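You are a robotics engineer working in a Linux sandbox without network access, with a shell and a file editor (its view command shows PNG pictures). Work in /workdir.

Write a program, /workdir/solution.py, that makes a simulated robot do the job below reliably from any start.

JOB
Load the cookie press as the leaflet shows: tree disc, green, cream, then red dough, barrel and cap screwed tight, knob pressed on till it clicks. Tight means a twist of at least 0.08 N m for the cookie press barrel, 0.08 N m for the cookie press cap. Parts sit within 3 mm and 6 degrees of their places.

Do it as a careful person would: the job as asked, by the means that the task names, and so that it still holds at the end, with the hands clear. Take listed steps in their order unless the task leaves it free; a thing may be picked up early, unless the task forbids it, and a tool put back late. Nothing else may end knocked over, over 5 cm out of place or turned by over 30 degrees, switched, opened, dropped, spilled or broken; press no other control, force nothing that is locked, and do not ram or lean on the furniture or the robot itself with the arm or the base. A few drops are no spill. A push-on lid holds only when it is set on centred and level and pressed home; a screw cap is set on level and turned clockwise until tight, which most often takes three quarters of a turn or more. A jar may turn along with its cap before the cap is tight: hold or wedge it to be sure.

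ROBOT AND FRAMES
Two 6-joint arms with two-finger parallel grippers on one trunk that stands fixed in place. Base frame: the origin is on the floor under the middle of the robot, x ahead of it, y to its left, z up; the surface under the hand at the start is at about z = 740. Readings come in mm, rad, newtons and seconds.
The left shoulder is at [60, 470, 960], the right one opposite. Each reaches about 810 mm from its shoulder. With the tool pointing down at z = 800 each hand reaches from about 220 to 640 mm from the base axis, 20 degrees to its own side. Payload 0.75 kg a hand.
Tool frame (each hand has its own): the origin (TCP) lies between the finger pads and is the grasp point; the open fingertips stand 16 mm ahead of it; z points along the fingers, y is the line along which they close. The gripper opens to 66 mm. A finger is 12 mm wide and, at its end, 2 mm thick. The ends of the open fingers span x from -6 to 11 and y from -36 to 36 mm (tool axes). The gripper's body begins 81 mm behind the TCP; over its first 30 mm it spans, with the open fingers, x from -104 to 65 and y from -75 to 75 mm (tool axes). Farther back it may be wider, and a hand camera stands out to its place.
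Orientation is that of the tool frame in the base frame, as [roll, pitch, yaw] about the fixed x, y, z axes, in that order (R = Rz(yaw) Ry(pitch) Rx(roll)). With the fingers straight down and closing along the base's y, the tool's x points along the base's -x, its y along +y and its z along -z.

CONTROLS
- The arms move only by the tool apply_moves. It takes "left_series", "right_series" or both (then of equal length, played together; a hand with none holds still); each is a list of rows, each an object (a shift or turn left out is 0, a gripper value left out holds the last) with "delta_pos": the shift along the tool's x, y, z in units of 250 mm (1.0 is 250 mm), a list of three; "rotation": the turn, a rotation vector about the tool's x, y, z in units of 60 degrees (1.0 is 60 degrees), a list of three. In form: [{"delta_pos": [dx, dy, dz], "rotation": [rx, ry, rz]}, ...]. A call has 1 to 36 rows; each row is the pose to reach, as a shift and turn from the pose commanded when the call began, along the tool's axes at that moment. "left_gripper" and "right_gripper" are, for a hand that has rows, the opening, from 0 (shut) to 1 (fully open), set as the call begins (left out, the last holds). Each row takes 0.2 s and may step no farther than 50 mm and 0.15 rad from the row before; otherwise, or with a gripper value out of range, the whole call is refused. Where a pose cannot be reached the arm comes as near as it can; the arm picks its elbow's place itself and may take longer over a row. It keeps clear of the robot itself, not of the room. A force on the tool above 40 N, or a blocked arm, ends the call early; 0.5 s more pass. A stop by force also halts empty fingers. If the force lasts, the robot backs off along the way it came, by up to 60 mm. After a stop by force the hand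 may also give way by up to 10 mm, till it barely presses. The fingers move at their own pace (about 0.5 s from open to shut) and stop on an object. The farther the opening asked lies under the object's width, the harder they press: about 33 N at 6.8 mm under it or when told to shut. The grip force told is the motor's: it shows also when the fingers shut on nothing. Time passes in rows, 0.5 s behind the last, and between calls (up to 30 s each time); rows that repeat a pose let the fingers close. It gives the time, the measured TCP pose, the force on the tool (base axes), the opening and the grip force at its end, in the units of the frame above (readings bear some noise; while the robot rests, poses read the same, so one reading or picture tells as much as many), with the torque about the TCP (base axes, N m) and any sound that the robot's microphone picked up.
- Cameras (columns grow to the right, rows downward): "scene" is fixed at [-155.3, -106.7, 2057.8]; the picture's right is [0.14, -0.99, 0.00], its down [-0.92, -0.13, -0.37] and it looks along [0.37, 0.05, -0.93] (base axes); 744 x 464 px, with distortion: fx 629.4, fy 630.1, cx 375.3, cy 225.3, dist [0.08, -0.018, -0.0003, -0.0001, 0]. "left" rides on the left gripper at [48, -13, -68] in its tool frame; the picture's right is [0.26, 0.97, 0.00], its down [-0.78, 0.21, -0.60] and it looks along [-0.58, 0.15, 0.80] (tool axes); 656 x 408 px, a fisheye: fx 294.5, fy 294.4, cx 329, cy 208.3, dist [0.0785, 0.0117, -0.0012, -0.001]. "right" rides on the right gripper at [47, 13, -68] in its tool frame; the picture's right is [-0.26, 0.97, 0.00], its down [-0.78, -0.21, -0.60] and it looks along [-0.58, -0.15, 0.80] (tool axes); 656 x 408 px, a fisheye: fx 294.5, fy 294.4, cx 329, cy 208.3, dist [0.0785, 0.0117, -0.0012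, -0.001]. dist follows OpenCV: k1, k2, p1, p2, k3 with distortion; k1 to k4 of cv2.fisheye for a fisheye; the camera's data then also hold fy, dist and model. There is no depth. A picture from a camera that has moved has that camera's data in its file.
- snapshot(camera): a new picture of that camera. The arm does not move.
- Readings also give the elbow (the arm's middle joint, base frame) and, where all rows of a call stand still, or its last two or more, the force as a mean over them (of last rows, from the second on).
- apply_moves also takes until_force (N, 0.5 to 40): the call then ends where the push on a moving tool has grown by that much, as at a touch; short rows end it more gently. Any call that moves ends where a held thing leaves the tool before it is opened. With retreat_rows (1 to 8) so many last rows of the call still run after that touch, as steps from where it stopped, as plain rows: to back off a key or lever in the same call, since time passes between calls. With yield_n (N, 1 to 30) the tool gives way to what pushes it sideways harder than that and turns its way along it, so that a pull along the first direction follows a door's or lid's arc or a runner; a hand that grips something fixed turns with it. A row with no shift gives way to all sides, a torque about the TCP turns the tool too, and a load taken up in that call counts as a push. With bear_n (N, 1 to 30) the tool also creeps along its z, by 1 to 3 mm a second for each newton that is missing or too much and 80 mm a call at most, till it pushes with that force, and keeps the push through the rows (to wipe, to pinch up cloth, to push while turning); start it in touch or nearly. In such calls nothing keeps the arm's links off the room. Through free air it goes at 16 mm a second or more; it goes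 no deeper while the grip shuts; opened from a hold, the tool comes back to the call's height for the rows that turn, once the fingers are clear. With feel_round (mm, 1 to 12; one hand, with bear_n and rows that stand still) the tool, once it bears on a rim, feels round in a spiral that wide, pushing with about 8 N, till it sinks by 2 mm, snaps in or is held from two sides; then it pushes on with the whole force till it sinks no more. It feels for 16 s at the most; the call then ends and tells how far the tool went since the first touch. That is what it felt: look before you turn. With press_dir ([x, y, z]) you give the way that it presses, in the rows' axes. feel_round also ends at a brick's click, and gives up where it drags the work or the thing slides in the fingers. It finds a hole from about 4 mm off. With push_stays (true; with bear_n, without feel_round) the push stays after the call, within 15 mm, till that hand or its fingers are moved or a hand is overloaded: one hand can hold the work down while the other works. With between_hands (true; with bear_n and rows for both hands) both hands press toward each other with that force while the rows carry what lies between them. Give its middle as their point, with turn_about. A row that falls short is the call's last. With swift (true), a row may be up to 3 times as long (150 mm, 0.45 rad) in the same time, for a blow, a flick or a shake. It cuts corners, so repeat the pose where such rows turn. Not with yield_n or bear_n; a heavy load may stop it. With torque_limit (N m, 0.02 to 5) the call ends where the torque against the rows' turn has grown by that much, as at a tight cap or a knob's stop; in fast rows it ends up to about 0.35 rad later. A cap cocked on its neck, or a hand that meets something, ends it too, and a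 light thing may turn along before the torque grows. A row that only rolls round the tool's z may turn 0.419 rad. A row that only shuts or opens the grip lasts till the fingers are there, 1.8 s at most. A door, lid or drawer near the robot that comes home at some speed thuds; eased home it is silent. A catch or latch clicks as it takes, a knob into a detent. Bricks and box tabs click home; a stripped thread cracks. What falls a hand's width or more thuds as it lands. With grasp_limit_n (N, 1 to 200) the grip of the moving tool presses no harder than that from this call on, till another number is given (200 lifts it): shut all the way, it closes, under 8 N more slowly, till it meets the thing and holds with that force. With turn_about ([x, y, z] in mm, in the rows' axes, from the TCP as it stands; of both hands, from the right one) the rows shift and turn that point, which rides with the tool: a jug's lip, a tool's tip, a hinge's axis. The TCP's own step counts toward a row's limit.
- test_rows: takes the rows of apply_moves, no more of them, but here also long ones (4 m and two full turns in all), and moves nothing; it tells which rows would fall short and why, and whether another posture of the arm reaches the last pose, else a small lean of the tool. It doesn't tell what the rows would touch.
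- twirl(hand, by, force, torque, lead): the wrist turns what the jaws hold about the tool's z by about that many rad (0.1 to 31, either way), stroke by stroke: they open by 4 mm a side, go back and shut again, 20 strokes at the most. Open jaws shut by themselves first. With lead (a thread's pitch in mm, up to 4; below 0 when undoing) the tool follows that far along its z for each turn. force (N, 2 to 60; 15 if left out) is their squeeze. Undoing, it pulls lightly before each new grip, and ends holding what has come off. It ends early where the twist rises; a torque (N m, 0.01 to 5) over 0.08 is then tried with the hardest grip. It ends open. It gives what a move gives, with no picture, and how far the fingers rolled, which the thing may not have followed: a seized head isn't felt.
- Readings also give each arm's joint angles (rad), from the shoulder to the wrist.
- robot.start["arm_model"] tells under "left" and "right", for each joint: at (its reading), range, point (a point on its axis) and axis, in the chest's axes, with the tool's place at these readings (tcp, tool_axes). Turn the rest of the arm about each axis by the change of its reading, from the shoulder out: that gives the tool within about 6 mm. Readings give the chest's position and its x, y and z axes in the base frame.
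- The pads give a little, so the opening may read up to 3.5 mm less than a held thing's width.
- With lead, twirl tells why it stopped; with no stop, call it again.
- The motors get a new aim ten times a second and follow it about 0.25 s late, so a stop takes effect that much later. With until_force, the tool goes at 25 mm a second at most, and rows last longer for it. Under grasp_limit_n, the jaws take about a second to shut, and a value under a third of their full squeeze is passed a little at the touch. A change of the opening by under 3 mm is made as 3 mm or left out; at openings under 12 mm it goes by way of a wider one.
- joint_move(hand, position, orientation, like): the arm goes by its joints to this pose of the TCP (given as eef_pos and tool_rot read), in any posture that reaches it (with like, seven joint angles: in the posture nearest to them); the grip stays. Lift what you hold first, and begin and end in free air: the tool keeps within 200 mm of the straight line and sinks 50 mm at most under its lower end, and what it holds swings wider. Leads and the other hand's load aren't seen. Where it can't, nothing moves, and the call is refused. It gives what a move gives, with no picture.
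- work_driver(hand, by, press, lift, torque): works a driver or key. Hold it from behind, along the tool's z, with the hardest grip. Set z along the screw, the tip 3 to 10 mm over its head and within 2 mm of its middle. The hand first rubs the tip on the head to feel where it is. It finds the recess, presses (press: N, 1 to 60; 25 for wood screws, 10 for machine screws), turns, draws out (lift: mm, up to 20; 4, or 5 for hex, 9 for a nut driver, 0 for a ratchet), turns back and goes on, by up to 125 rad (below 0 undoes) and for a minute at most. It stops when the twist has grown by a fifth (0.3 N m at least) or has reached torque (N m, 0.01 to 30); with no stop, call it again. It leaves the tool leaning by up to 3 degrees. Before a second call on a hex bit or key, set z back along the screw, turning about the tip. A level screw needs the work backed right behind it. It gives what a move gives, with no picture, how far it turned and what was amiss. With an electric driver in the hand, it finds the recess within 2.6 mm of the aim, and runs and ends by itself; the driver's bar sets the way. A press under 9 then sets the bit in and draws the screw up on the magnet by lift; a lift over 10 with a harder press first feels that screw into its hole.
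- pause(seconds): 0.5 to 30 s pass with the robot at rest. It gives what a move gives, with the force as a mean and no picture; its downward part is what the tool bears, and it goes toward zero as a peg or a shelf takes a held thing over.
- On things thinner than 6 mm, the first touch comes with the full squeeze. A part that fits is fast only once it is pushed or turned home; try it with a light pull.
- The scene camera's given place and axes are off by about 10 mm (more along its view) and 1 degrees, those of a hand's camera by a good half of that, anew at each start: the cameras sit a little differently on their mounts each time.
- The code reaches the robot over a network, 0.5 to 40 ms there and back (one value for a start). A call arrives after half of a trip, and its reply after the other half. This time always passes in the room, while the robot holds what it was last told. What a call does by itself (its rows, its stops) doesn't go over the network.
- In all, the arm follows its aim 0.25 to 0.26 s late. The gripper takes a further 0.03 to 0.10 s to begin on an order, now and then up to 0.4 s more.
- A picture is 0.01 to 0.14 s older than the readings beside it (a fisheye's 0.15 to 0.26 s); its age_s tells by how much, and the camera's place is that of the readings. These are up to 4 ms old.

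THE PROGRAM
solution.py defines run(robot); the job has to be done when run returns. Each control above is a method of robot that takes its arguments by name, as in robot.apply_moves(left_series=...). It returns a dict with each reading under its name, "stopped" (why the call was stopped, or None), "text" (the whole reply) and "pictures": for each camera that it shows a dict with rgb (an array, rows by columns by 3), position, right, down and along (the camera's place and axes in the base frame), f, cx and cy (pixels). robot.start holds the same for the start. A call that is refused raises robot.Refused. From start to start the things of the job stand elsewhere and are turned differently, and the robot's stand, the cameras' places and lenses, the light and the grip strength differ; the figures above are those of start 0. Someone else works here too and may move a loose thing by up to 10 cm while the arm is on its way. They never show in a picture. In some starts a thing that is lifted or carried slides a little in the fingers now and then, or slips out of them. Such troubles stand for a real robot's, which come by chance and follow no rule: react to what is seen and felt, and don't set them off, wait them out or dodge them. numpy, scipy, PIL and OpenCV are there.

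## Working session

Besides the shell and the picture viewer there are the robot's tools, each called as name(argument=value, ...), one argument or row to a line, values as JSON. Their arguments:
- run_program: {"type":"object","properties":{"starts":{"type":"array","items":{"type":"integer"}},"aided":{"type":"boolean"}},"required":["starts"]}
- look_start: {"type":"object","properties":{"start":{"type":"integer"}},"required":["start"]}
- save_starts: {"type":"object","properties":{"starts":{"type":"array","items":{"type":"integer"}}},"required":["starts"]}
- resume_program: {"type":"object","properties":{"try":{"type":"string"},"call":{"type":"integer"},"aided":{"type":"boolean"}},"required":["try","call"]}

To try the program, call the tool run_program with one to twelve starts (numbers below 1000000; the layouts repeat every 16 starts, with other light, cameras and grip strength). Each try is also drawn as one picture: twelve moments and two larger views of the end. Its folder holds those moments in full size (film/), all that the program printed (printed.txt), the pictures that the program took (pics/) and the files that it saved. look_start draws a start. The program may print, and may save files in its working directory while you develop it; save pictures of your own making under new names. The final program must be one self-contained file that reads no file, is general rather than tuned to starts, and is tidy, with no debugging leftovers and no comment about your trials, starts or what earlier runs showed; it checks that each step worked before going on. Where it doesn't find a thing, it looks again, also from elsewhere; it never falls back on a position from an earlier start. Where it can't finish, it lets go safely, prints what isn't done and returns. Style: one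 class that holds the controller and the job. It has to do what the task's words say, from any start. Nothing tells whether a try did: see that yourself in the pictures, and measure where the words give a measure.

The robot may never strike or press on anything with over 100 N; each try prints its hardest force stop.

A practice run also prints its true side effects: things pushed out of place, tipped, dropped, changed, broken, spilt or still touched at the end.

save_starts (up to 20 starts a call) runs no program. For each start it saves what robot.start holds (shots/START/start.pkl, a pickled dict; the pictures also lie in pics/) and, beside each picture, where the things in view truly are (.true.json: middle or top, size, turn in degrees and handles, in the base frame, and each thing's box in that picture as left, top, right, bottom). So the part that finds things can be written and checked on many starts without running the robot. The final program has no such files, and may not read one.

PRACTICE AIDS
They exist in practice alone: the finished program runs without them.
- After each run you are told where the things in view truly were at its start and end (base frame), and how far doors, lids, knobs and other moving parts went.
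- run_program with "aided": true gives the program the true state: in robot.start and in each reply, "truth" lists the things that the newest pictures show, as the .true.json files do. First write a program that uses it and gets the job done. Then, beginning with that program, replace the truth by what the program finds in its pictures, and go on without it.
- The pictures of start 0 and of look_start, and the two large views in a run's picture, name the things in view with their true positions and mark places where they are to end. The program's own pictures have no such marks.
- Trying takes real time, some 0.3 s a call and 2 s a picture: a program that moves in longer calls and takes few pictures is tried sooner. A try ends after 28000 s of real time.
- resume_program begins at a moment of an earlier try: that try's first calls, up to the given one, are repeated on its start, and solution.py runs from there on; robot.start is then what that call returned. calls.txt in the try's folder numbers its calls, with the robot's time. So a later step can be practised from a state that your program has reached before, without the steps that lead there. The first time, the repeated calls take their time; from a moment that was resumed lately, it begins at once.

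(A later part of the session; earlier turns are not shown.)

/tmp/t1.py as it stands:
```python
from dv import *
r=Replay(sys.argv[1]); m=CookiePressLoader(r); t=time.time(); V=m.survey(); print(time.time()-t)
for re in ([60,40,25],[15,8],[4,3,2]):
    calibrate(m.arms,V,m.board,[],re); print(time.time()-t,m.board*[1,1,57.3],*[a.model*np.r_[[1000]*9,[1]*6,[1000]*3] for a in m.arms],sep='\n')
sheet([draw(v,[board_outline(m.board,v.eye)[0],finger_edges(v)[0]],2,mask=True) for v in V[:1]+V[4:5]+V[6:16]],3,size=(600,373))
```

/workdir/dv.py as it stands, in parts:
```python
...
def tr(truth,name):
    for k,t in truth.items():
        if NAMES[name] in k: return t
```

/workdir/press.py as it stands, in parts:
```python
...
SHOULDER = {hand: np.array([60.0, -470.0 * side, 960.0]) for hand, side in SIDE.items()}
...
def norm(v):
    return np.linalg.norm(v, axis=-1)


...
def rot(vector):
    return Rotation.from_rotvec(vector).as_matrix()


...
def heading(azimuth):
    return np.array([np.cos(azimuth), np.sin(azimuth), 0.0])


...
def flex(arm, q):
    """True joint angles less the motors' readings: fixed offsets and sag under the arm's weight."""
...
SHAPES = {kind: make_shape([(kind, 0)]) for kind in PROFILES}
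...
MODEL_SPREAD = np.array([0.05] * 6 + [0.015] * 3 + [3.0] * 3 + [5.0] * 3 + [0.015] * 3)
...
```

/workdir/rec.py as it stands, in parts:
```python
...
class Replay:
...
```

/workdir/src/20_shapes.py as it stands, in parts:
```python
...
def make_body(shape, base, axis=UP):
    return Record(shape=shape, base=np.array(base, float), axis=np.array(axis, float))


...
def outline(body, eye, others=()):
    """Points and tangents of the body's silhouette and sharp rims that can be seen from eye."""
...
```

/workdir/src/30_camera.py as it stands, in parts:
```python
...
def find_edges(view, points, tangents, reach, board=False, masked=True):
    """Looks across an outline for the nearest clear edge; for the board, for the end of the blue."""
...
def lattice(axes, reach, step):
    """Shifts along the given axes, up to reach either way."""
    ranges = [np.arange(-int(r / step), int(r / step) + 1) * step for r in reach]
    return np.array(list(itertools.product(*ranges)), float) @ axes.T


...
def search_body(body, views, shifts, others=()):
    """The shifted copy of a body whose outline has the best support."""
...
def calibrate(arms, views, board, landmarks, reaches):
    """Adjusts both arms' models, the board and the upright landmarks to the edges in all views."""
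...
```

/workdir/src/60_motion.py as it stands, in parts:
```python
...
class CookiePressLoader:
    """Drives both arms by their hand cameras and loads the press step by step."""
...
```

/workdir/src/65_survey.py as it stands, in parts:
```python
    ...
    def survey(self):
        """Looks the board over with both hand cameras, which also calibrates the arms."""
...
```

View /tmp/a.png

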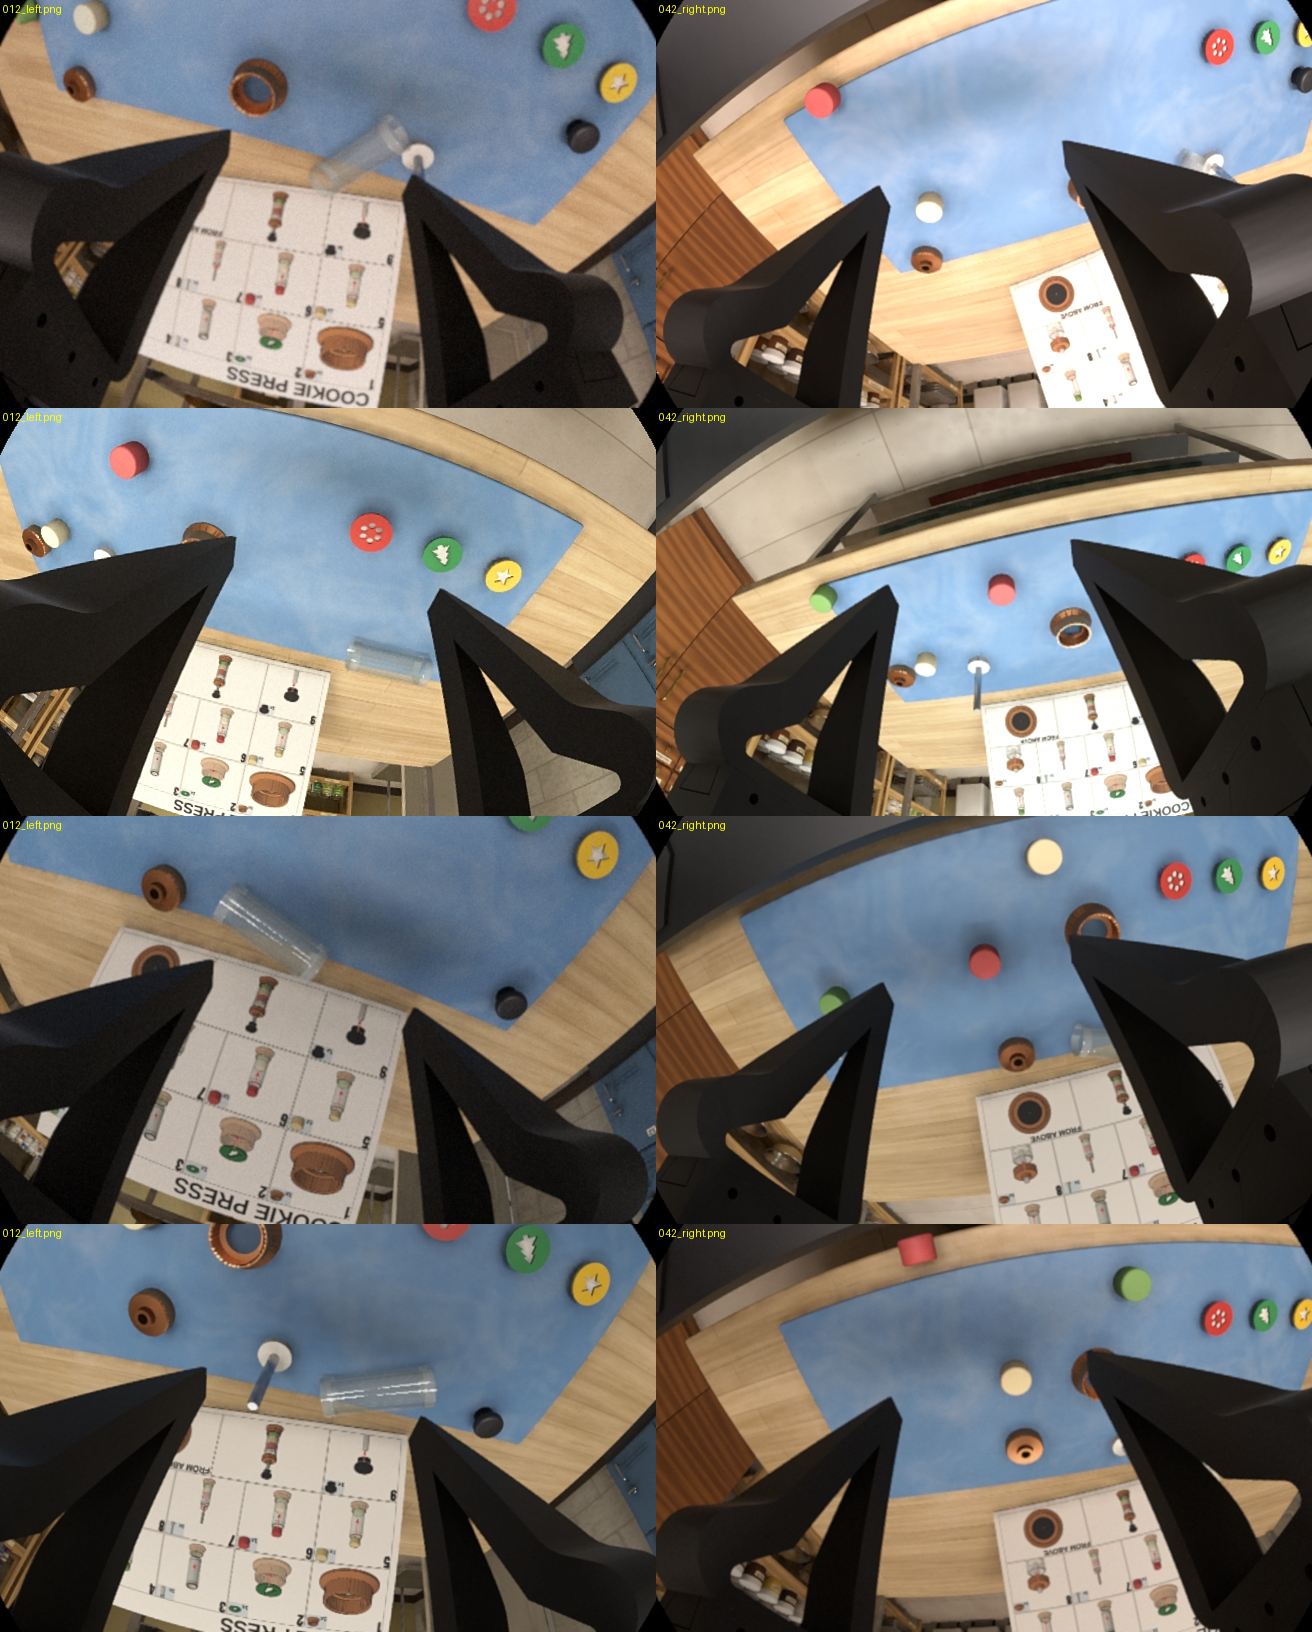

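```bash
cd /workdir; cat > /usr/local/bin/py <<'E' 2>/dev/null || echo nowrite
#!/bin/bash
cd /workdir; PYTHONPATH=$PYTHONPATH:/workdir OMP_NUM_THREADS=1 OPENBLAS_NUM_THREADS=1 exec python3 "$@"
E
chmod +x /usr/local/bin/py; cat > /workdir/py <<'E'
#!/bin/bash
cd /workdir; PYTHONPATH=$PYTHONPATH:/workdir OMP_NUM_THREADS=1 OPENBLAS_NUM_THREADS=1 exec python3 "$@"
E
chmod +x /workdir/py; ./py /tmp/t1.py runs/036_start2
```

```text
nowrite
1.7386090755462646
2.163113832473755
[412.3  68.5   0.4]
[ -3.6  -6.1  -2.   -3.  -45.3   2.6   0.    4.8   2.3   0.1   0.3   0.9   4.1   4.1  -8.6   0.6  -1.3  -6. ]
[ 17.6  -1.4 -10.  -44.7 -51.5 103.5   2.1   0.9  -0.5  -0.1  -0.3   0.4   4.1   4.8  -5.4  -7.4   6.7  -2.6]
2.4090490341186523
[412.2  68.2   0.3]
[ -2.4   1.8 -11.7  -2.7 -42.1   1.9  -2.    8.2   5.6   0.1   0.2   1.2   4.3   4.   -8.5  -0.3  -4.   -6.5]
[ 18.6   2.2  -8.8 -44.7 -55.7 105.8  -1.1   4.3   1.6  -0.1  -0.2   0.7   4.3   4.9  -5.2  -5.9   2.7  -2. ]
2.7453060150146484
[412.5  68.2   0.3]
[ -2.5   2.1 -17.4  -3.1 -41.8   2.   -1.9  13.3   7.4   0.1   0.    1.1   4.3   4.   -8.5   0.1  -4.4  -6.3]
[ 18.8   6.3 -14.7 -45.3 -55.6 107.4  -3.1   8.8   3.2  -0.1  -0.    1.2   4.3   4.8  -5.1  -5.8   2.2  -2.9]bash: /usr/local/bin/py: No such file or directory
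chmod: cannot access '/usr/local/bin/py': No such file or directory
```

View /tmp/a.png

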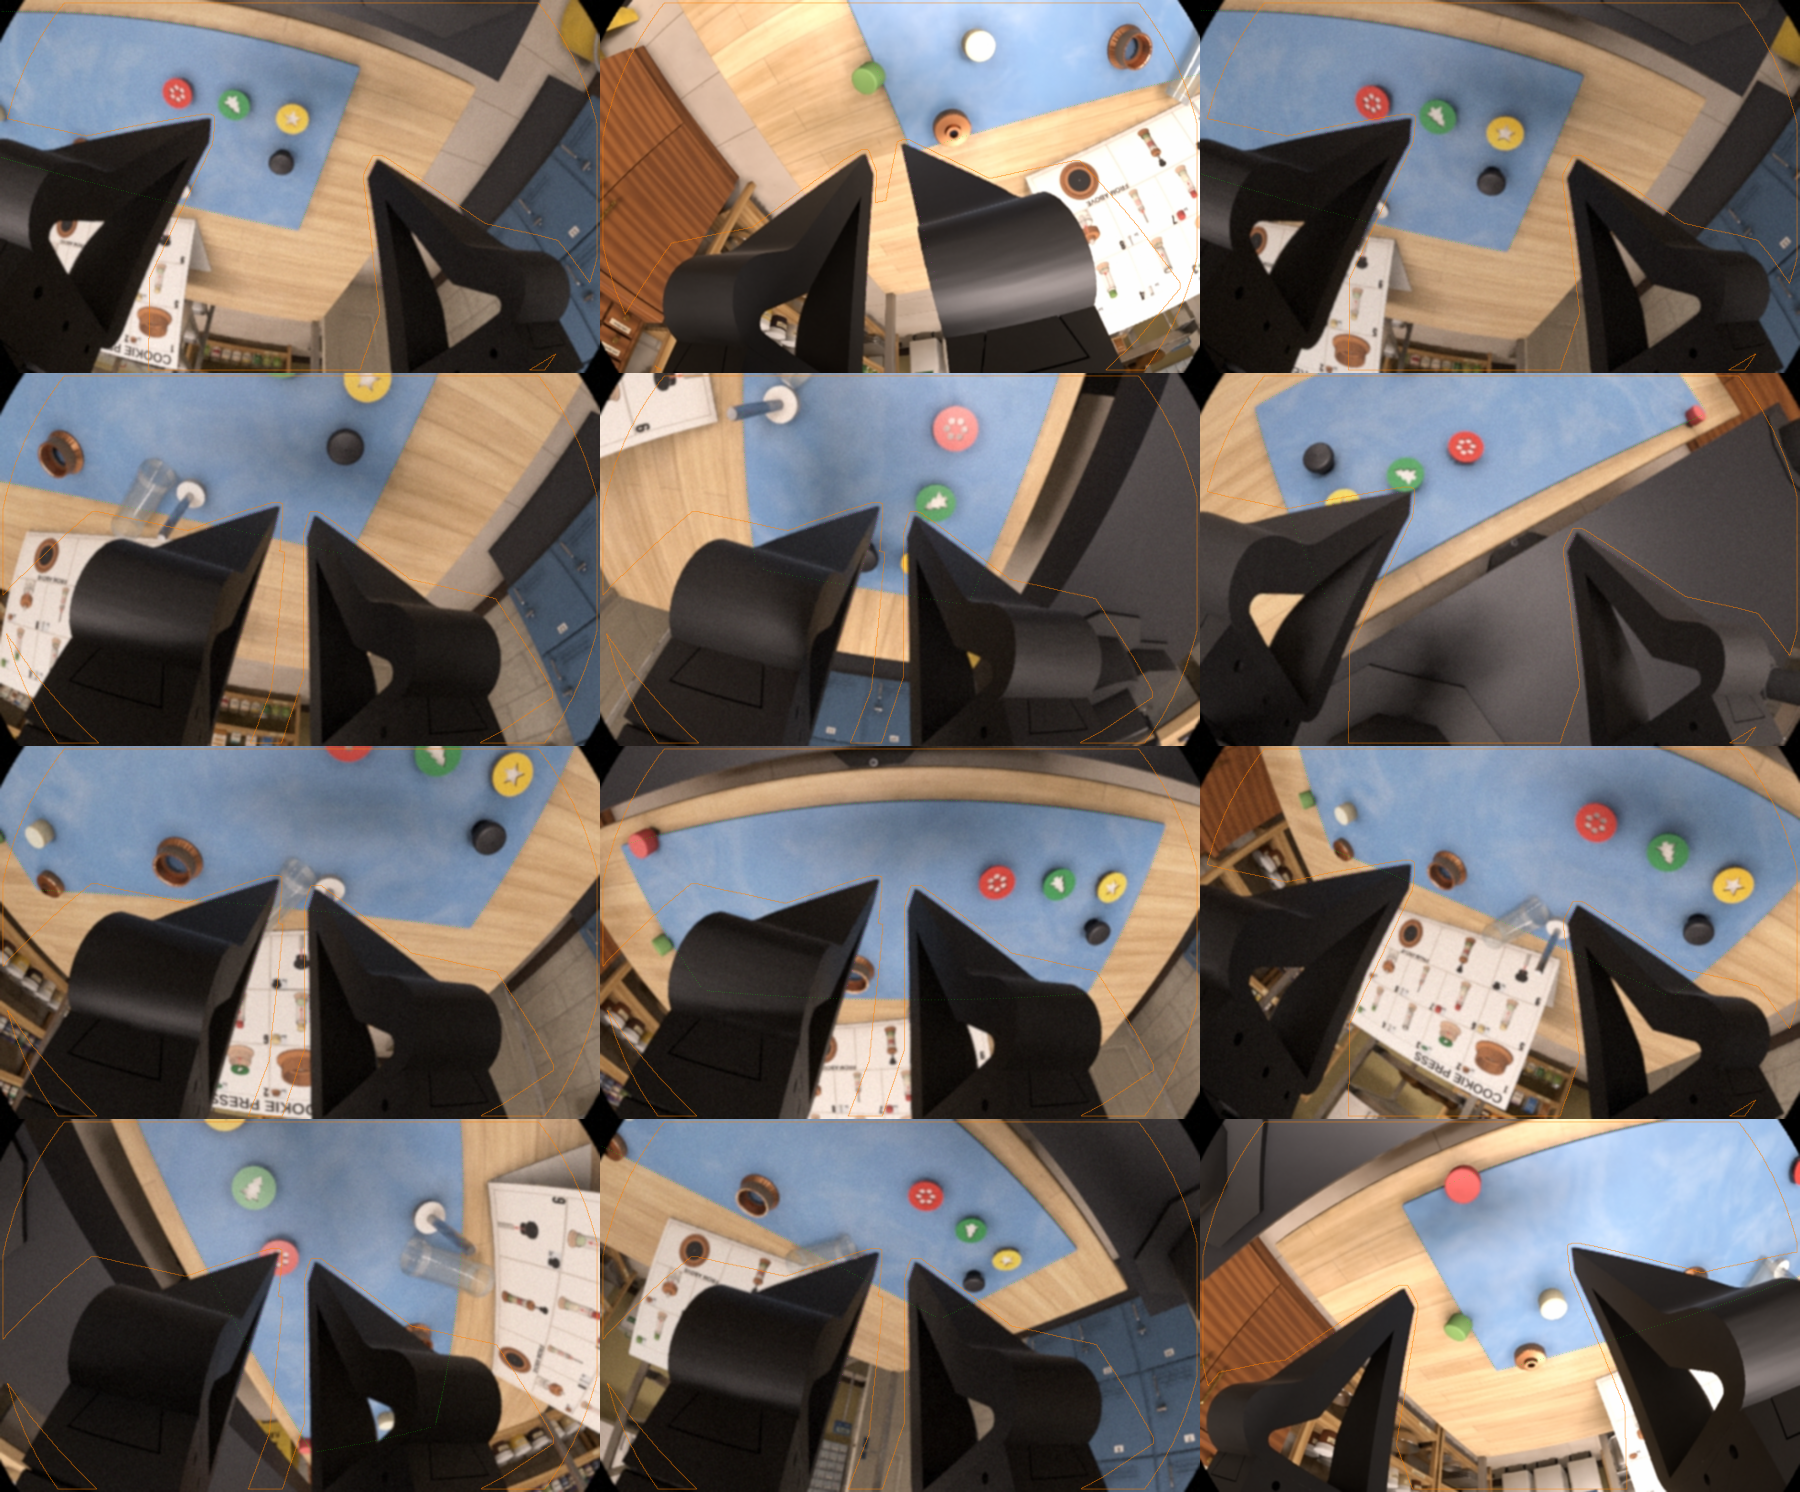

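run_program(
  starts=[33,35,36,37,38,40,41,42,45,46,47],
  aided=true,
)

```text
start 33: the program ran to its end; ended at 111 s after 57 calls; force stops 0; side effects: none; picture: runs/037_start33/film.png
truly, at the start (base frame, mm): cookie press foot middle [541.0, -127.0, 764.0], turned -162.0 degrees; tree disc middle [385.0, 145.0, 761.0], turned -50.0 degrees; chilled green dough middle [489.0, -477.0, 764.0], turned 46.0 degrees; chilled cream dough middle [448.0, -218.0, 764.0], turned 7.0 degrees; chilled red dough middle [362.0, -213.0, 764.0], turned -130.0 degrees; cookie press plunger middle [511.0, -226.0, 800.0], turned 125.0 degrees; cookie press barrel middle [579.0, 38.0, 772.0], turned -143.0 degrees; cookie press cap middle [552.0, -341.0, 763.0], turned 77.0 degrees; cookie press knob middle [577.0, 189.0, 764.0], turned 23.0 degrees; flower disc middle [385.0, 60.0, 761.0], turned -50.0 degrees; star disc middle [385.0, 230.0, 761.0], turned -50.0 degrees; blue work board middle [455.0, -100.0, 750.0], turned -90.0 degrees
truly, at the end (base frame, mm): cookie press foot middle [541.0, -127.0, 764.0], turned -162.0 degrees; tree disc middle [385.0, 145.0, 761.0], turned -50.0 degrees; chilled green dough middle [489.0, -477.0, 764.0], turned 46.0 degrees; chilled cream dough middle [448.0, -218.0, 764.0], turned 7.0 degrees; chilled red dough middle [362.0, -213.0, 764.0], turned -130.0 degrees; cookie press plunger middle [511.0, -226.0, 800.0], turned 125.0 degrees; cookie press barrel middle [579.0, 38.0, 772.0], turned -143.0 degrees; cookie press cap middle [552.0, -341.0, 763.0], turned 77.0 degrees; cookie press knob middle [577.0, 189.0, 764.0], turned 23.0 degrees; star disc middle [385.0, 230.0, 761.0], turned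 -50.0 degrees
23 [ 450. -100.    0.] [array([ 5.,  1., -1.]), array([-1.,  4., -2.])]

start 35: the program ran to its end; ended at 110 s after 57 calls; force stops 0; side effects: none; picture: runs/037_start35/film.png
truly, at the start (base frame, mm): cookie press foot middle [359.0, 119.0, 764.0], turned 10.0 degrees; tree disc middle [385.0, 345.0, 761.0], turned -50.0 degrees; chilled green dough middle [550.0, -268.0, 764.0], turned -81.0 degrees; chilled cream dough middle [439.0, -207.0, 764.0], turned 99.0 degrees; chilled red dough middle [419.0, -46.0, 764.0], turned -64.0 degrees; cookie press plunger middle [573.0, 20.0, 800.0], turned -17.0 degrees; cookie press barrel middle [599.0, 142.0, 772.0], turned -145.0 degrees; cookie press cap middle [575.0, -50.0, 763.0], turned -91.0 degrees; cookie press knob middle [556.0, 465.0, 764.0], turned 106.0 degrees; flower disc middle [385.0, 260.0, 761.0], turned -50.0 degrees; blue work board middle [455.0, 100.0, 750.0], turned -90.0 degrees; star disc middle [385.0, 430.0, 761.0], turned -50.0 degrees
truly, at the end (base frame, mm): cookie press foot middle [359.0, 119.0, 764.0], turned 10.0 degrees; tree disc middle [385.0, 345.0, 761.0], turned -50.0 degrees; chilled green dough middle [550.0, -268.0, 764.0], turned -81.0 degrees; chilled cream dough middle [439.0, -207.0, 764.0], turned 99.0 degrees; chilled red dough middle [419.0, -46.0, 764.0], turned -64.0 degrees; cookie press plunger middle [573.0, 20.0, 800.0], turned -17.0 degrees; cookie press barrel middle [599.0, 142.0, 772.0], turned -145.0 degrees; cookie press cap middle [575.0, -50.0, 763.0], turned -91.0 degrees; cookie press knob middle [556.0, 465.0, 764.0], turned 106.0 degrees; star disc middle [385.0, 430.0, 761.0], turned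 -50.0 degrees; flower disc middle [385.0, 260.0, 761.0], turned -50.0 degrees
23 [440.  80.   0.] [array([-5., -1.,  5.]), array([ 0., -7., -7.])]

start 36: the program ran to its end; ended at 111 s after 57 calls; force stops 0; side effects: none; picture: runs/037_start36/film.png
truly, at the start (base frame, mm): cookie press foot middle [427.0, -113.0, 764.0], turned -41.0 degrees; tree disc middle [384.0, 161.0, 761.0], turned -51.0 degrees; chilled green dough middle [305.0, -104.0, 764.0], turned -150.0 degrees; chilled cream dough middle [442.0, -358.0, 764.0], turned 119.0 degrees; chilled red dough middle [460.0, -294.0, 764.0], turned 37.0 degrees; cookie press plunger middle [532.0, -282.0, 800.0], turned -106.0 degrees; cookie press barrel middle [507.0, 120.0, 772.0], turned -95.0 degrees; cookie press cap middle [575.0, -126.0, 763.0], turned -81.0 degrees; cookie press knob middle [544.0, 256.0, 764.0], turned -41.0 degrees; flower disc middle [383.0, 76.0, 761.0], turned -51.0 degrees; star disc middle [386.0, 246.0, 761.0], turned -51.0 degrees; blue work board middle [451.0, -85.0, 750.0], turned -91.0 degrees; cookie press leaflet middle [748.0, -147.0, 873.0], turned -93.0 degrees
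truly, at the end (base frame, mm): cookie press foot middle [427.0, -113.0, 764.0], turned -41.0 degrees; tree disc middle [384.0, 161.0, 761.0], turned -51.0 degrees; chilled green dough middle [305.0, -104.0, 764.0], turned -150.0 degrees; chilled cream dough middle [442.0, -358.0, 764.0], turned 119.0 degrees; chilled red dough middle [460.0, -294.0, 764.0], turned 37.0 degrees; cookie press plunger middle [532.0, -282.0, 800.0], turned -106.0 degrees; cookie press barrel middle [507.0, 120.0, 772.0], turned -95.0 degrees; cookie press cap middle [575.0, -126.0, 763.0], turned -81.0 degrees; cookie press knob middle [544.0, 256.0, 764.0], turned -41.0 degrees; star disc middle [386.0, 246.0, 761.0], turned -51.0 degrees
23 [ 450. -100.    0.] [array([ 4.,  7., -5.]), array([ 0., -1., -7.])]

start 37: the program ran to its end; ended at 112 s after 57 calls; force stops 0; side effects: none; picture: runs/037_start37/film.png
truly, at the start (base frame, mm): cookie press foot middle [575.0, 32.0, 764.0], turned -140.0 degrees; tree disc middle [432.0, 208.0, 761.0], turned -52.0 degrees; chilled green dough middle [378.0, -116.0, 764.0], turned 22.0 degrees; chilled cream dough middle [447.0, -387.0, 764.0], turned 101.0 degrees; chilled red dough middle [509.0, -166.0, 764.0], turned -62.0 degrees; cookie press plunger middle [613.0, -213.0, 800.0], turned -110.0 degrees; cookie press barrel middle [576.0, 136.0, 772.0], turned -136.0 degrees; cookie press cap middle [570.0, -290.0, 763.0], turned 92.0 degrees; cookie press knob middle [565.0, 298.0, 764.0], turned -178.0 degrees; flower disc middle [430.0, 123.0, 761.0], turned -52.0 degrees; star disc middle [435.0, 293.0, 761.0], turned -52.0 degrees; blue work board middle [496.0, -39.0, 750.0], turned -92.0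 degrees
truly, at the end (base frame, mm): cookie press foot middle [575.0, 32.0, 764.0], turned -140.0 degrees; tree disc middle [432.0, 208.0, 761.0], turned -52.0 degrees; chilled green dough middle [378.0, -116.0, 764.0], turned 22.0 degrees; chilled cream dough middle [447.0, -387.0, 764.0], turned 101.0 degrees; chilled red dough middle [509.0, -166.0, 764.0], turned -62.0 degrees; cookie press plunger middle [613.0, -213.0, 800.0], turned -110.0 degrees; cookie press barrel middle [576.0, 136.0, 772.0], turned -136.0 degrees; cookie press cap middle [570.0, -290.0, 763.0], turned 92.0 degrees; cookie press knob middle [565.0, 298.0, 764.0], turned -178.0 degrees; star disc middle [435.0, 293.0, 761.0], turned -52.0 degrees
23 [490. -70.   0.] [array([ -7.,   1., -10.]), array([ 1., -2., -7.])]

start 38: the program ran to its end; ended at 129 s after 61 calls; force stops 0; side effects: none; picture: runs/037_start38/film.png
truly, at the start (base frame, mm): cookie press foot middle [556.0, -15.0, 764.0], turned -56.0 degrees; tree disc middle [481.0, 259.0, 761.0], turned -50.0 degrees; chilled green dough middle [396.0, -372.0, 764.0], turned 73.0 degrees; chilled cream dough middle [577.0, -272.0, 764.0], turned -4.0 degrees; chilled red dough middle [452.0, -105.0, 764.0], turned 127.0 degrees; cookie press plunger middle [611.0, -184.0, 800.0], turned 151.0 degrees; cookie press barrel middle [668.0, 265.0, 772.0], turned -1.0 degrees; cookie press cap middle [608.0, -339.0, 763.0], turned -86.0 degrees; cookie press knob middle [625.0, 351.0, 764.0], turned 96.0 degrees; flower disc middle [480.0, 174.0, 761.0], turned -50.0 degrees; star disc middle [481.0, 344.0, 761.0], turned -50.0 degrees; blue work board middle [549.0, 14.0, 750.0], turned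 -90.0 degrees
truly, at the end (base frame, mm): cookie press foot middle [556.0, -15.0, 764.0], turned -56.0 degrees; tree disc middle [481.0, 259.0, 761.0], turned -50.0 degrees; chilled green dough middle [396.0, -372.0, 764.0], turned 73.0 degrees; chilled cream dough middle [577.0, -272.0, 764.0], turned -4.0 degrees; chilled red dough middle [452.0, -105.0, 764.0], turned 127.0 degrees; cookie press plunger middle [611.0, -184.0, 800.0], turned 151.0 degrees; cookie press barrel middle [668.0, 265.0, 772.0], turned -1.0 degrees; cookie press cap middle [608.0, -339.0, 763.0], turned -86.0 degrees; cookie press knob middle [625.0, 351.0, 764.0], turned 96.0 degrees; star disc middle [481.0, 344.0, 761.0], turned -50.0 degrees
24 [520.  20.   0.] [array([-10.,   1.,   5.]), array([ 0., -1., -5.])]

start 40: the program ran to its end; ended at 110 s after 57 calls; force stops 0; side effects: none; picture: runs/037_start40/film.png
truly, at the start (base frame, mm): cookie press foot middle [332.0, -131.0, 764.0], turned -153.0 degrees; tree disc middle [338.0, 148.0, 761.0], turned -50.0 degrees; chilled green dough middle [262.0, -471.0, 764.0], turned -85.0 degrees; chilled cream dough middle [453.0, -469.0, 764.0], turned 166.0 degrees; chilled red dough middle [421.0, -190.0, 764.0], turned 83.0 degrees; cookie press plunger middle [558.0, -182.0, 800.0], turned -22.0 degrees; cookie press barrel middle [568.0, 166.0, 772.0], turned 64.0 degrees; cookie press cap middle [515.0, -274.0, 763.0], turned 47.0 degrees; cookie press knob middle [513.0, 248.0, 764.0], turned -16.0 degrees; flower disc middle [338.0, 63.0, 761.0], turned -50.0 degrees; star disc middle [337.0, 233.0, 761.0], turned -50.0 degrees; blue work board middle [409.0, -97.0, 750.0], turned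 -90.0 degrees; cookie press leaflet middle [707.0, -135.0, 873.0], turned -86.0 degrees
truly, at the end (base frame, mm): cookie press foot middle [332.0, -131.0, 764.0], turned -153.0 degrees; tree disc middle [338.0, 148.0, 761.0], turned -50.0 degrees; chilled green dough middle [262.0, -471.0, 764.0], turned -85.0 degrees; chilled cream dough middle [453.0, -469.0, 764.0], turned 166.0 degrees; chilled red dough middle [421.0, -190.0, 764.0], turned 83.0 degrees; cookie press plunger middle [558.0, -182.0, 800.0], turned -22.0 degrees; cookie press barrel middle [568.0, 166.0, 772.0], turned 64.0 degrees; cookie press cap middle [515.0, -274.0, 763.0], turned 47.0 degrees; cookie press knob middle [513.0, 248.0, 764.0], turned -16.0 degrees; star disc middle [337.0, 233.0, 761.0], turned -50.0 degrees
23 [400. -90.   0.] [array([ 0.,  2., -2.]), array([2., 2., 2.])]

start 41: the program ran to its end; ended at 112 s after 57 calls; force stops 0; side effects: none; picture: runs/037_start41/film.png
truly, at the start (base frame, mm): cookie press foot middle [447.0, -76.0, 764.0], turned 46.0 degrees; tree disc middle [371.0, 168.0, 761.0], turned -50.0 degrees; chilled green dough middle [311.0, -67.0, 764.0], turned -112.0 degrees; chilled cream dough middle [423.0, -228.0, 764.0], turned 149.0 degrees; chilled red dough middle [485.0, -357.0, 764.0], turned 78.0 degrees; cookie press plunger middle [511.0, -263.0, 800.0], turned -151.0 degrees; cookie press barrel middle [585.0, -54.0, 772.0], turned -172.0 degrees; cookie press cap middle [560.0, -348.0, 763.0], turned -175.0 degrees; cookie press knob middle [550.0, 233.0, 764.0], turned -158.0 degrees; flower disc middle [372.0, 83.0, 761.0], turned -50.0 degrees; star disc middle [371.0, 253.0, 761.0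], turned -50.0 degrees; blue work board middle [443.0, -77.0, 750.0], turned -90.0 degrees
truly, at the end (base frame, mm): cookie press foot middle [447.0, -76.0, 764.0], turned 46.0 degrees; tree disc middle [371.0, 168.0, 761.0], turned -50.0 degrees; chilled green dough middle [311.0, -67.0, 764.0], turned -112.0 degrees; chilled cream dough middle [423.0, -228.0, 764.0], turned 149.0 degrees; chilled red dough middle [485.0, -357.0, 764.0], turned 78.0 degrees; cookie press plunger middle [511.0, -263.0, 800.0], turned -151.0 degrees; cookie press barrel middle [585.0, -54.0, 772.0], turned -172.0 degrees; cookie press cap middle [560.0, -348.0, 763.0], turned -175.0 degrees; cookie press knob middle [550.0, 233.0, 764.0], turned -158.0 degrees; star disc middle [371.0, 253.0, 761.0], turned -50.0 degrees
23 [ 430. -100.    0.] [array([  4.,   0., -10.]), array([ 0.,  8., -8.])]

start 42: the program ran to its end; ended at 111 s after 57 calls; force stops 0; side effects: none; picture: runs/037_start42/film.png
truly, at the start (base frame, mm): cookie press foot middle [589.0, 210.0, 764.0], turned -155.0 degrees; tree disc middle [421.0, 383.0, 761.0], turned -48.0 degrees; chilled green dough middle [398.0, -252.0, 764.0], turned 13.0 degrees; chilled cream dough middle [339.0, -22.0, 764.0], turned -166.0 degrees; chilled red dough middle [455.0, -87.0, 764.0], turned 76.0 degrees; cookie press plunger middle [631.0, 67.0, 800.0], turned -158.0 degrees; cookie press barrel middle [639.0, 444.0, 772.0], turned 148.0 degrees; cookie press cap middle [559.0, -181.0, 763.0], turned -123.0 degrees; cookie press knob middle [573.0, 430.0, 764.0], turned 177.0 degrees; flower disc middle [423.0, 298.0, 761.0], turned -48.0 degrees; blue work board middle [498.0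, 140.0, 750.0], turned -88.0 degrees; star disc middle [419.0, 468.0, 761.0], turned -48.0 degrees
truly, at the end (base frame, mm): cookie press foot middle [589.0, 210.0, 764.0], turned -155.0 degrees; tree disc middle [421.0, 383.0, 761.0], turned -48.0 degrees; chilled green dough middle [398.0, -252.0, 764.0], turned 13.0 degrees; chilled cream dough middle [339.0, -22.0, 764.0], turned -166.0 degrees; chilled red dough middle [455.0, -87.0, 764.0], turned 76.0 degrees; cookie press plunger middle [631.0, 67.0, 800.0], turned -158.0 degrees; cookie press barrel middle [639.0, 444.0, 772.0], turned 148.0 degrees; cookie press cap middle [559.0, -181.0, 763.0], turned -123.0 degrees; cookie press knob middle [573.0, 430.0, 764.0], turned 177.0 degrees; star disc middle [419.0, 468.0, 761.0], turned -48.0 degrees; flower disc middle [423.0, 298.0, 761.0], turned -48.0 degrees
23 [480. 140.   0.] [array([1., 1., 2.]), array([-11.,  -5.,   5.])]

start 45: the program ran to its end; ended at 126 s after 60 calls; force stops 0; side effects: none; picture: runs/037_start45/film.png
truly, at the start (base frame, mm): cookie press foot middle [362.0, 20.0, 764.0], turned 38.0 degrees; tree disc middle [328.0, 298.0, 761.0], turned -49.0 degrees; chilled green dough middle [267.0, -125.0, 764.0], turned 118.0 degrees; chilled cream dough middle [321.0, -330.0, 764.0], turned -13.0 degrees; chilled red dough middle [402.0, -355.0, 760.0], turned -40.0 degrees; cookie press plunger middle [466.0, 212.0, 800.0], turned 23.0 degrees; cookie press barrel middle [550.0, 98.0, 772.0], turned -24.0 degrees; cookie press cap middle [468.0, -252.0, 763.0], turned -83.0 degrees; cookie press knob middle [522.0, 378.0, 764.0], turned 144.0 degrees; flower disc middle [329.0, 213.0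, 761.0], turned -49.0 degrees; blue work board middle [402.0, 55.0, 750.0], turned -89.0 degrees; star disc middle [326.0, 383.0, 761.0], turned -49.0 degrees; cookie press leaflet middle [736.0, 11.0, 873.0], turned -82.0 degrees
truly, at the end (base frame, mm): cookie press foot middle [362.0, 20.0, 764.0], turned 38.0 degrees; tree disc middle [328.0, 298.0, 761.0], turned -49.0 degrees; chilled green dough middle [267.0, -125.0, 764.0], turned 118.0 degrees; chilled cream dough middle [321.0, -330.0, 764.0], turned -13.0 degrees; chilled red dough middle [402.0, -355.0, 760.0], turned -40.0 degrees; cookie press plunger middle [466.0, 212.0, 800.0], turned 23.0 degrees; cookie press barrel middle [550.0, 98.0, 772.0], turned -24.0 degrees; cookie press cap middle [468.0, -252.0, 763.0], turned -83.0 degrees; cookie press knob middle [522.0, 378.0, 764.0], turned 144.0 degrees; star disc middle [326.0, 383.0, 761.0], turned -49.0 degrees; flower disc middle [329.0, 213.0, 761.0], turned -49.0 degrees
24 [390.  50.   0.] [array([ 2., -1., -9.]), array([-3., -2.,  6.])]

start 46: the program ran to its end; ended at 125 s after 60 calls; force stops 0; side effects: none; picture: runs/037_start46/film.png
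truly, at the start (base frame, mm): cookie press foot middle [401.0, -5.0, 764.0], turned 116.0 degrees; tree disc middle [381.0, 239.0, 761.0], turned -50.0 degrees; chilled green dough middle [479.0, -221.0, 764.0], turned -6.0 degrees; chilled cream dough middle [417.0, -179.0, 764.0], turned 37.0 degrees; chilled red dough middle [276.0, -167.0, 760.0], turned -117.0 degrees; cookie press plunger middle [602.0, 4.0, 800.0], turned 103.0 degrees; cookie press barrel middle [547.0, 242.0, 772.0], turned -136.0 degrees; cookie press cap middle [576.0, -315.0, 763.0], turned 51.0 degrees; cookie press knob middle [578.0, 332.0, 764.0], turned -71.0 degrees; flower disc middle [381.0, 154.0, 761.0], turned -50.0 degrees; blue work board middle [452.0, -5.0, 750.0], turned -90.0 degrees; star disc middle [381.0, 324.0, 761.0], turned -50.0 degrees
truly, at the end (base frame, mm): cookie press foot middle [401.0, -5.0, 764.0], turned 116.0 degrees; tree disc middle [381.0, 239.0, 761.0], turned -50.0 degrees; chilled green dough middle [479.0, -221.0, 764.0], turned -6.0 degrees; chilled cream dough middle [417.0, -179.0, 764.0], turned 37.0 degrees; chilled red dough middle [276.0, -167.0, 760.0], turned -117.0 degrees; cookie press plunger middle [602.0, 4.0, 800.0], turned 103.0 degrees; cookie press barrel middle [547.0, 242.0, 772.0], turned -136.0 degrees; cookie press cap middle [576.0, -315.0, 763.0], turned 51.0 degrees; cookie press knob middle [578.0, 332.0, 764.0], turned -71.0 degrees; star disc middle [381.0, 324.0, 761.0], turned -50.0 degrees; flower disc middle [381.0, 154.0, 761.0], turned -50.0 degrees
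24 [450. -10.   0.] [array([-7.,  2.,  4.]), array([-9.,  5.,  5.])]

start 47: the program ran to its end; ended at 126 s after 60 calls; force stops 0; side effects: none; picture: runs/037_start47/film.png
truly, at the start (base frame, mm): cookie press foot middle [394.0, 41.0, 764.0], turned 158.0 degrees; tree disc middle [335.0, 295.0, 761.0], turned -50.0 degrees; chilled green dough middle [283.0, 82.0, 764.0], turned 51.0 degrees; chilled cream dough middle [376.0, -65.0, 764.0], turned 6.0 degrees; chilled red dough middle [210.0, -142.0, 758.0], turned 89.0 degrees; cookie press plunger middle [517.0, 85.0, 800.0], turned -69.0 degrees; cookie press barrel middle [525.0, 206.0, 772.0], turned -156.0 degrees; cookie press cap middle [490.0, -67.0, 763.0], turned 88.0 degrees; cookie press knob middle [535.0, 360.0, 764.0], turned -174.0 degrees; flower disc middle [335.0, 210.0, 761.0], turned -50.0 degrees; star disc middle [335.0, 380.0, 761.0], turned -50.0 degrees; blue work board middle [405.0, 50.0, 750.0], turned -90.0 degrees; cookie press leaflet middle [719.0, 78.0, 873.0], turned -85.0 degrees
truly, at the end (base frame, mm): cookie press foot middle [394.0, 41.0, 764.0], turned 158.0 degrees; tree disc middle [335.0, 295.0, 761.0], turned -50.0 degrees; chilled green dough middle [283.0, 82.0, 764.0], turned 51.0 degrees; chilled cream dough middle [376.0, -65.0, 764.0], turned 6.0 degrees; chilled red dough middle [210.0, -142.0, 758.0], turned 89.0 degrees; cookie press plunger middle [517.0, 85.0, 800.0], turned -69.0 degrees; cookie press barrel middle [525.0, 206.0, 772.0], turned -156.0 degrees; cookie press cap middle [490.0, -67.0, 763.0], turned 88.0 degrees; cookie press knob middle [535.0, 360.0, 764.0], turned -174.0 degrees; star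 disc middle [335.0, 380.0, 761.0], turned -50.0 degrees; flower disc middle [335.0, 210.0, 761.0], turned -50.0 degrees
24 [420.  40.   0.] [array([0., 1., 6.]), array([-3.,  6., -3.])]
```

```bash
cd /workdir; cat >> dv.py <<'E'
SURV=['runs/036_start2']+sorted(glob.glob('/workdir/runs/037_start*'))
KIND=dict(foot='foot',disc='disc',flower='disc',star='disc',green='dough',cream='dough',red='dough',plunger='plunger',cap='cap',knob='knob',barrel='barrel')
def truebody(truth,n):
    t=tr(truth,n); sh=SHAPES[KIND[n]]; c=np.array(t['centre'],float)
    if n=='barrel' and t['tilt']>60: a=heading(np.radians(t['yaw']-90)); c[2]=772.7; return make_body(sh,c-a*62.5,a)
    return make_body(sh,np.r_[c[:2],760 if KIND[n]=='disc' else 750]) if t['tilt']<5 else None
def surveyed(d):
    r=Replay(d); m=CookiePressLoader(r); V=m.survey(); calibrate(m.arms,V,m.board,[],[60,40,25,15,8,4,3]); return r,m,V
E
cat > /tmp/t2.py <<'E'
from dv import *
for d in SURV:
    r,m,V=surveyed(d); tb=np.array(tr(r.truth,'board')['centre'][:2]); e0=m.board[:2]-tb
    L=[];T=[]
    for n in KIND:
        b=truebody(r.truth,n)
        if n=='barrel' or b is None: continue
        T.append(b.base.copy()); b.base[:2]+=e0; b=search_body(b,V,lattice(np.eye(3)[:,:2],(6,6),1.5)); L.append(b)
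    calibrate(m.arms,V,m.board,L,[4,3,2,2]); E=np.array([b.base for b in L])-T
    print(d[-7:],tr(r.truth,'board')['size'][:2],e0,m.board[:2]-tb,'lm',E.mean(0)[:2],E.std(0)[:2],*[(a.model*np.r_[[1000]*9,[1]*6,[1000]*3]).round().astype(int) for a in m.arms])
E
./py /tmp/t2.py
```

```text
_start2 [800.0, 330.0] [12.5  1.2] [12.7  0.9] lm [11.8  1. ] [1.2 1. ] [ -2   2 -10  -3 -42   2  -3   5   5   0   1   0   4   4  -8   0  -5  -6] [ 19  11  -6 -46 -60 108  -5   2   1   0  -1   2   4   5  -5  -6   2  -3]
start33 [800.0, 330.0] [5.2 2.3] [5.5 1.8] lm [5.2 1.9] [1.8 0.9] [-26  -9 -14  55  16  32  -1   9   5   0   2  -3   6   1  -2   7  -2  -2] [  8  11 -14  -1 -28 -53  -9   7   5   0  -2  -1  -2   3  -1  -4   2   1]
start35 [800.0, 330.0] [-0.5 -1. ] [-3.5 -1. ] lm [-3.2 -0.6] [0.4 1.2] [ 17  22 -24 -52  31 -24  -7  10   5   0   0   3  -5  -1   5  11  -7  -9] [  45   38  -13 -129   17  -40  -11   -6   -6    0    0    4    0   -7   -6    1   -7    1]
start36 [800.0, 330.0] [-1.6  1.9] [-1.7  2.1] lm [-1.9  1.7] [1.9 1. ] [-12  -1  -6  19  33  36  -3   9   2   0   2   0   4   7  -2  -3  -8   2] [  22   13   -7  -45   -2 -121   -6    0   -2    0   -2    1    0   -1   -6   -1   -6    3]
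start37 [800.0, 330.0] [1.9 3.2] [1.5 3.4] lm [1.6 3.9] [2.1 1. ] [ -5   5  -8  -7  15  60  -4   5   1   0   2  -1  -7   0 -12  -9   6   4] [  3  13  -6  14 -11 -75  -8  -3  -3   0  -2   0   1  -3  -6  -2  -6  -5]
start38 [800.0, 330.0] [0.3 3.5] [0.5 2.5] lm [0.2 1.8] [2.1 1.2] [-14   1  -4  20  23 -35  -5   5   3   0   1  -1 -10   0   4 -13   0   0] [ 37  17 -23 -86 -10  40  -7  11   1   0  -1  -1   1  -2  -5 -14  -5   6]
start40 [800.0, 330.0] [ 5.3 -2.4] [ 5.9 -2.2] lm [ 5.9 -2.4] [0.8 0.9] [ -6   5 -15  27 -16  41  -5   6   2   0   1  -1   0   2  -1  -6 -10  -8] [  6  14 -21 -32   2 -58  -4   3   2   0  -1  -1   3   3   0   6  -3   7]
start41 [800.0, 330.0] [8.5 5.8] [9.4 6.1] lm [9.3 6.2] [2.2 0.7] [  9  13 -17 -64  -1  -8  -7   5   1   0   1  -1   4   0  -9  -5  -1   1] [ -8   3  -4  59 -51 -17  -4  -5  -3   0  -1  -1  -1   8  -7   1   4   1]
start42 [800.0, 330.0] [ 6.9 -6.4] [ 6.3 -5.8] lm [ 5.8 -5.6] [3.4 1.5] [  9  12 -26   4 -17  34  -7   5   1   0   0  -3   2   1   2   0 -14   3] [ -3  21 -11 -35  31  50  -9  -4  -4   0   0   0 -12  -5  11   0 -12   0]
start45 [800.0, 330.0] [ 1.5 -2.8] [ 1.7 -2.8] lm [ 1.7 -2. ] [1.8 1.1] [ 12   5  -1 -24 -13  86  -4  -2   0   0   0   0   2  -2 -10  -1   0 -14] [  2  10   4 -29  10 -11  -6  -4  -2   0   0   2  -3  -2   6   6  -5  -2]
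start46 [800.0, 330.0] [ 1.4 -0.1] [1.  0.3] lm [1.2 1.3] [0.6 1. ] [ -2   5   5   1  -2 -19  -3  -8  -3   0   2  -1  -6   1   3  -2  -6  -2] [-14   3  -3  47   0  11  -4  -1   2   0  -2   0 -10   3   5 -16  11  -6]
start47 [800.0, 330.0] [-1.2  3.4] [-1.   3.9] lm [-2.  4.] [1.6 1. ] [ -9  -1  -4  -5  31 -42  -2   5   4   0   1   0   0   2   6   7   4   8] [  3   1   1  17 -14 -54  -3  -2  -3   0  -1   0  -3   5  -2   4  -4  -2]
```

```bash
cd /workdir; cat > /tmp/t3.py <<'E'
from dv import *
base=press.MODEL_SPREAD.copy(); base[[3,5]]=.07
ofw=press.forward
def tool_pose(arm,q=None):
    q=arm.q if q is None else q; x=arm.model
    e=flex(arm,q)
    if len(x)>18:
        e[...,3]+=x[26]*np.sin(q[...,3]); e[...,5]+=x[27]*np.sin(q[...,5])+x[28]*np.cos(q[...,5]); e[...,0]+=x[29]*q[...,0]; e[...,1]+=x[30]*q[...,1]; e[...,2]+=x[31]*(q[...,2]-1.6); e[...,4]+=x[32]*(q[...,4]-1.3); e[...,5]+=x[33]*q[...,5]
    p,axes=ofw(arm.hand,q+e)[:2]
    if len(x)>18:
        B=rot([x[18],x[19],0]); S=SHOULDER[arm.hand]; p=S+(p-S)@B.T; axes=B@axes; p=p+axes@x[20:23]; axes=axes@rot([x[23],x[24],0])
    return p+x[9:12],axes
press.tool_pose=tool_pose
def quality(V,L):
    E=[];Z=[]
    for v in V:
        for b in L[:3]+L[3:]:
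            f=find_edges(v,*outline(b,v.eye),3)
            if len(f.offset)>30:
                n=np.linalg.pinv(f.slopes,rcond=.2); w=f.weight/(1+f.offset**2); A=f.slopes*w[:,None]; d=np.linalg.lstsq(A,f.offset*w,rcond=.15)[0]; E.append(norm(d))
    return np.median(E),np.percentile(E,90)
res={}
for d in SURV[:8]:
    r,m,V=surveyed(d); tb=np.array(tr(r.truth,'board')['centre'][:2]); e0=m.board[:2]-tb; L=[];T=[]
    for n in KIND:
        b=truebody(r.truth,n)
        if n=='barrel' or b is None: continue
        T.append(b.base.copy()); b.base[:2]+=e0; b=search_body(b,V,lattice(np.eye(3)[:,:2],(6,6),1.5)); L.append(b)
    calibrate(m.arms,V,m.board,L,[4,3]); M=[a.model.copy() for a in m.arms]; out=[]
    for mode in ['','tilt','tool','gain','all']:
        ex=np.full(16,1e-7)
        if mode in('tilt','all'): ex[:2]=.01
        if mode in('tool','all'): ex[2:7]=[3,3,3,.02,.02]
        if mode in('gain','all'): ex[8:]=.01
        press.MODEL_SPREAD=np.r_[base,ex]
        for a,x in zip(m.arms,M): a.model=np.r_[x,np.zeros(16)]
        calibrate(m.arms,V,m.board,L,[3,2,2]); out.append('%s %.2f %.2f'%(mode,*quality(V,L)))
        if mode=='all': print('   ',m.board[:2]-tb,*[(a.model[18:]*np.r_[1000,1000,1,1,1,[1000]*11]).round().astype(int) for a in m.arms])
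    press.MODEL_SPREAD=base; print(d[-7:],out)
E
./py /tmp/t3.py
```

```text
    [13.   0.3] [-3 -5  1  1 -2  2 -2  0 -3  3 -1  0 -2  1 -4 -1] [ 1  1  1  2 -1 -1  2  0 -1  2  1  1 -2 -1  0 -1]
_start2 [' 0.32 0.83', 'tilt 0.32 0.85', 'tool 0.32 0.80', 'gain 0.30 0.77', 'all 0.28 0.76']
    [5. 2.] [-3  3  1  0 -1  5 -3  0  1 -1  0  1  2  1  1  0] [ 0  1 -1  1  0  1  4  0  4 -1  0  0 -1  1  0  1]
start33 [' 0.25 0.67', 'tilt 0.29 0.84', 'tool 0.26 0.57', 'gain 0.25 0.66', 'all 0.25 0.59']
    [-1.8 -0.4] [ 4 -3 -1 -1  1  6 -3  0  2  3 -1  0 -2  3  4 -2] [-10 -11   0  -2  -2  -3  -3   0   3   0   0  -2  -1   0   2   0]
start35 [' 0.31 0.82', 'tilt 0.34 0.87', 'tool 0.34 0.75', 'gain 0.29 0.82', 'all 0.28 0.61']
    [-1.2  1.8] [ 1  0  1  2 -1  2 -5  0  1  2 -1  0 -1  1  3 -1] [-4 -3  0  0 -2 -1 -2  0  0 -3  3 -2 -1  0 -2  1]
start36 [' 0.29 0.77', 'tilt 0.27 0.81', 'tool 0.28 0.67', 'gain 0.26 0.73', 'all 0.26 0.65']
    [2.7 3.2] [ 6 -7 -2  0 -3 -3  9  0  1  0  0 -1  2  2  3  0] [-3 -1  0 -1 -2 -4 -4  0  2 -2  2  0 -3  0 -2  1]
start37 [' 0.23 0.64', 'tilt 0.25 0.58', 'tool 0.24 0.66', 'gain 0.23 0.67', 'all 0.22 0.52']
    [1.5 2.4] [ 1 -1 -3  0  1 -8  2  0  2 -1 -1  0  0  1  1 -1] [ -6  -4   0   0  -2 -10  -2   0   5   2  -1   0   0   0  -4  -2]
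start38 [' 0.34 0.81', 'tilt 0.35 0.73', 'tool 0.36 0.74', 'gain 0.32 0.74', 'all 0.25 0.68']
    [ 5.4 -2.7] [-1  3  0  1  0 -2 -7  0  2  3  0  0  1  2  3 -1] [-3  1  1  1  0  6 -2  0  3 -5  2  0 -2  0  3  3]
start40 [' 0.33 0.83', 'tilt 0.29 0.82', 'tool 0.32 0.95', 'gain 0.29 0.81', 'all 0.28 0.80']
    [9.  6.5] [ 0  2  1  0 -3 -2 -2  0  3 -2  0  0 -1  1  1  1] [ 1  1  0  2 -2  3  4  0  1  7 -2  1  3  2  4 -4]
start41 [' 0.27 0.72', 'tilt 0.28 0.69', 'tool 0.28 0.65', 'gain 0.27 0.70', 'all 0.27 0.63']
```

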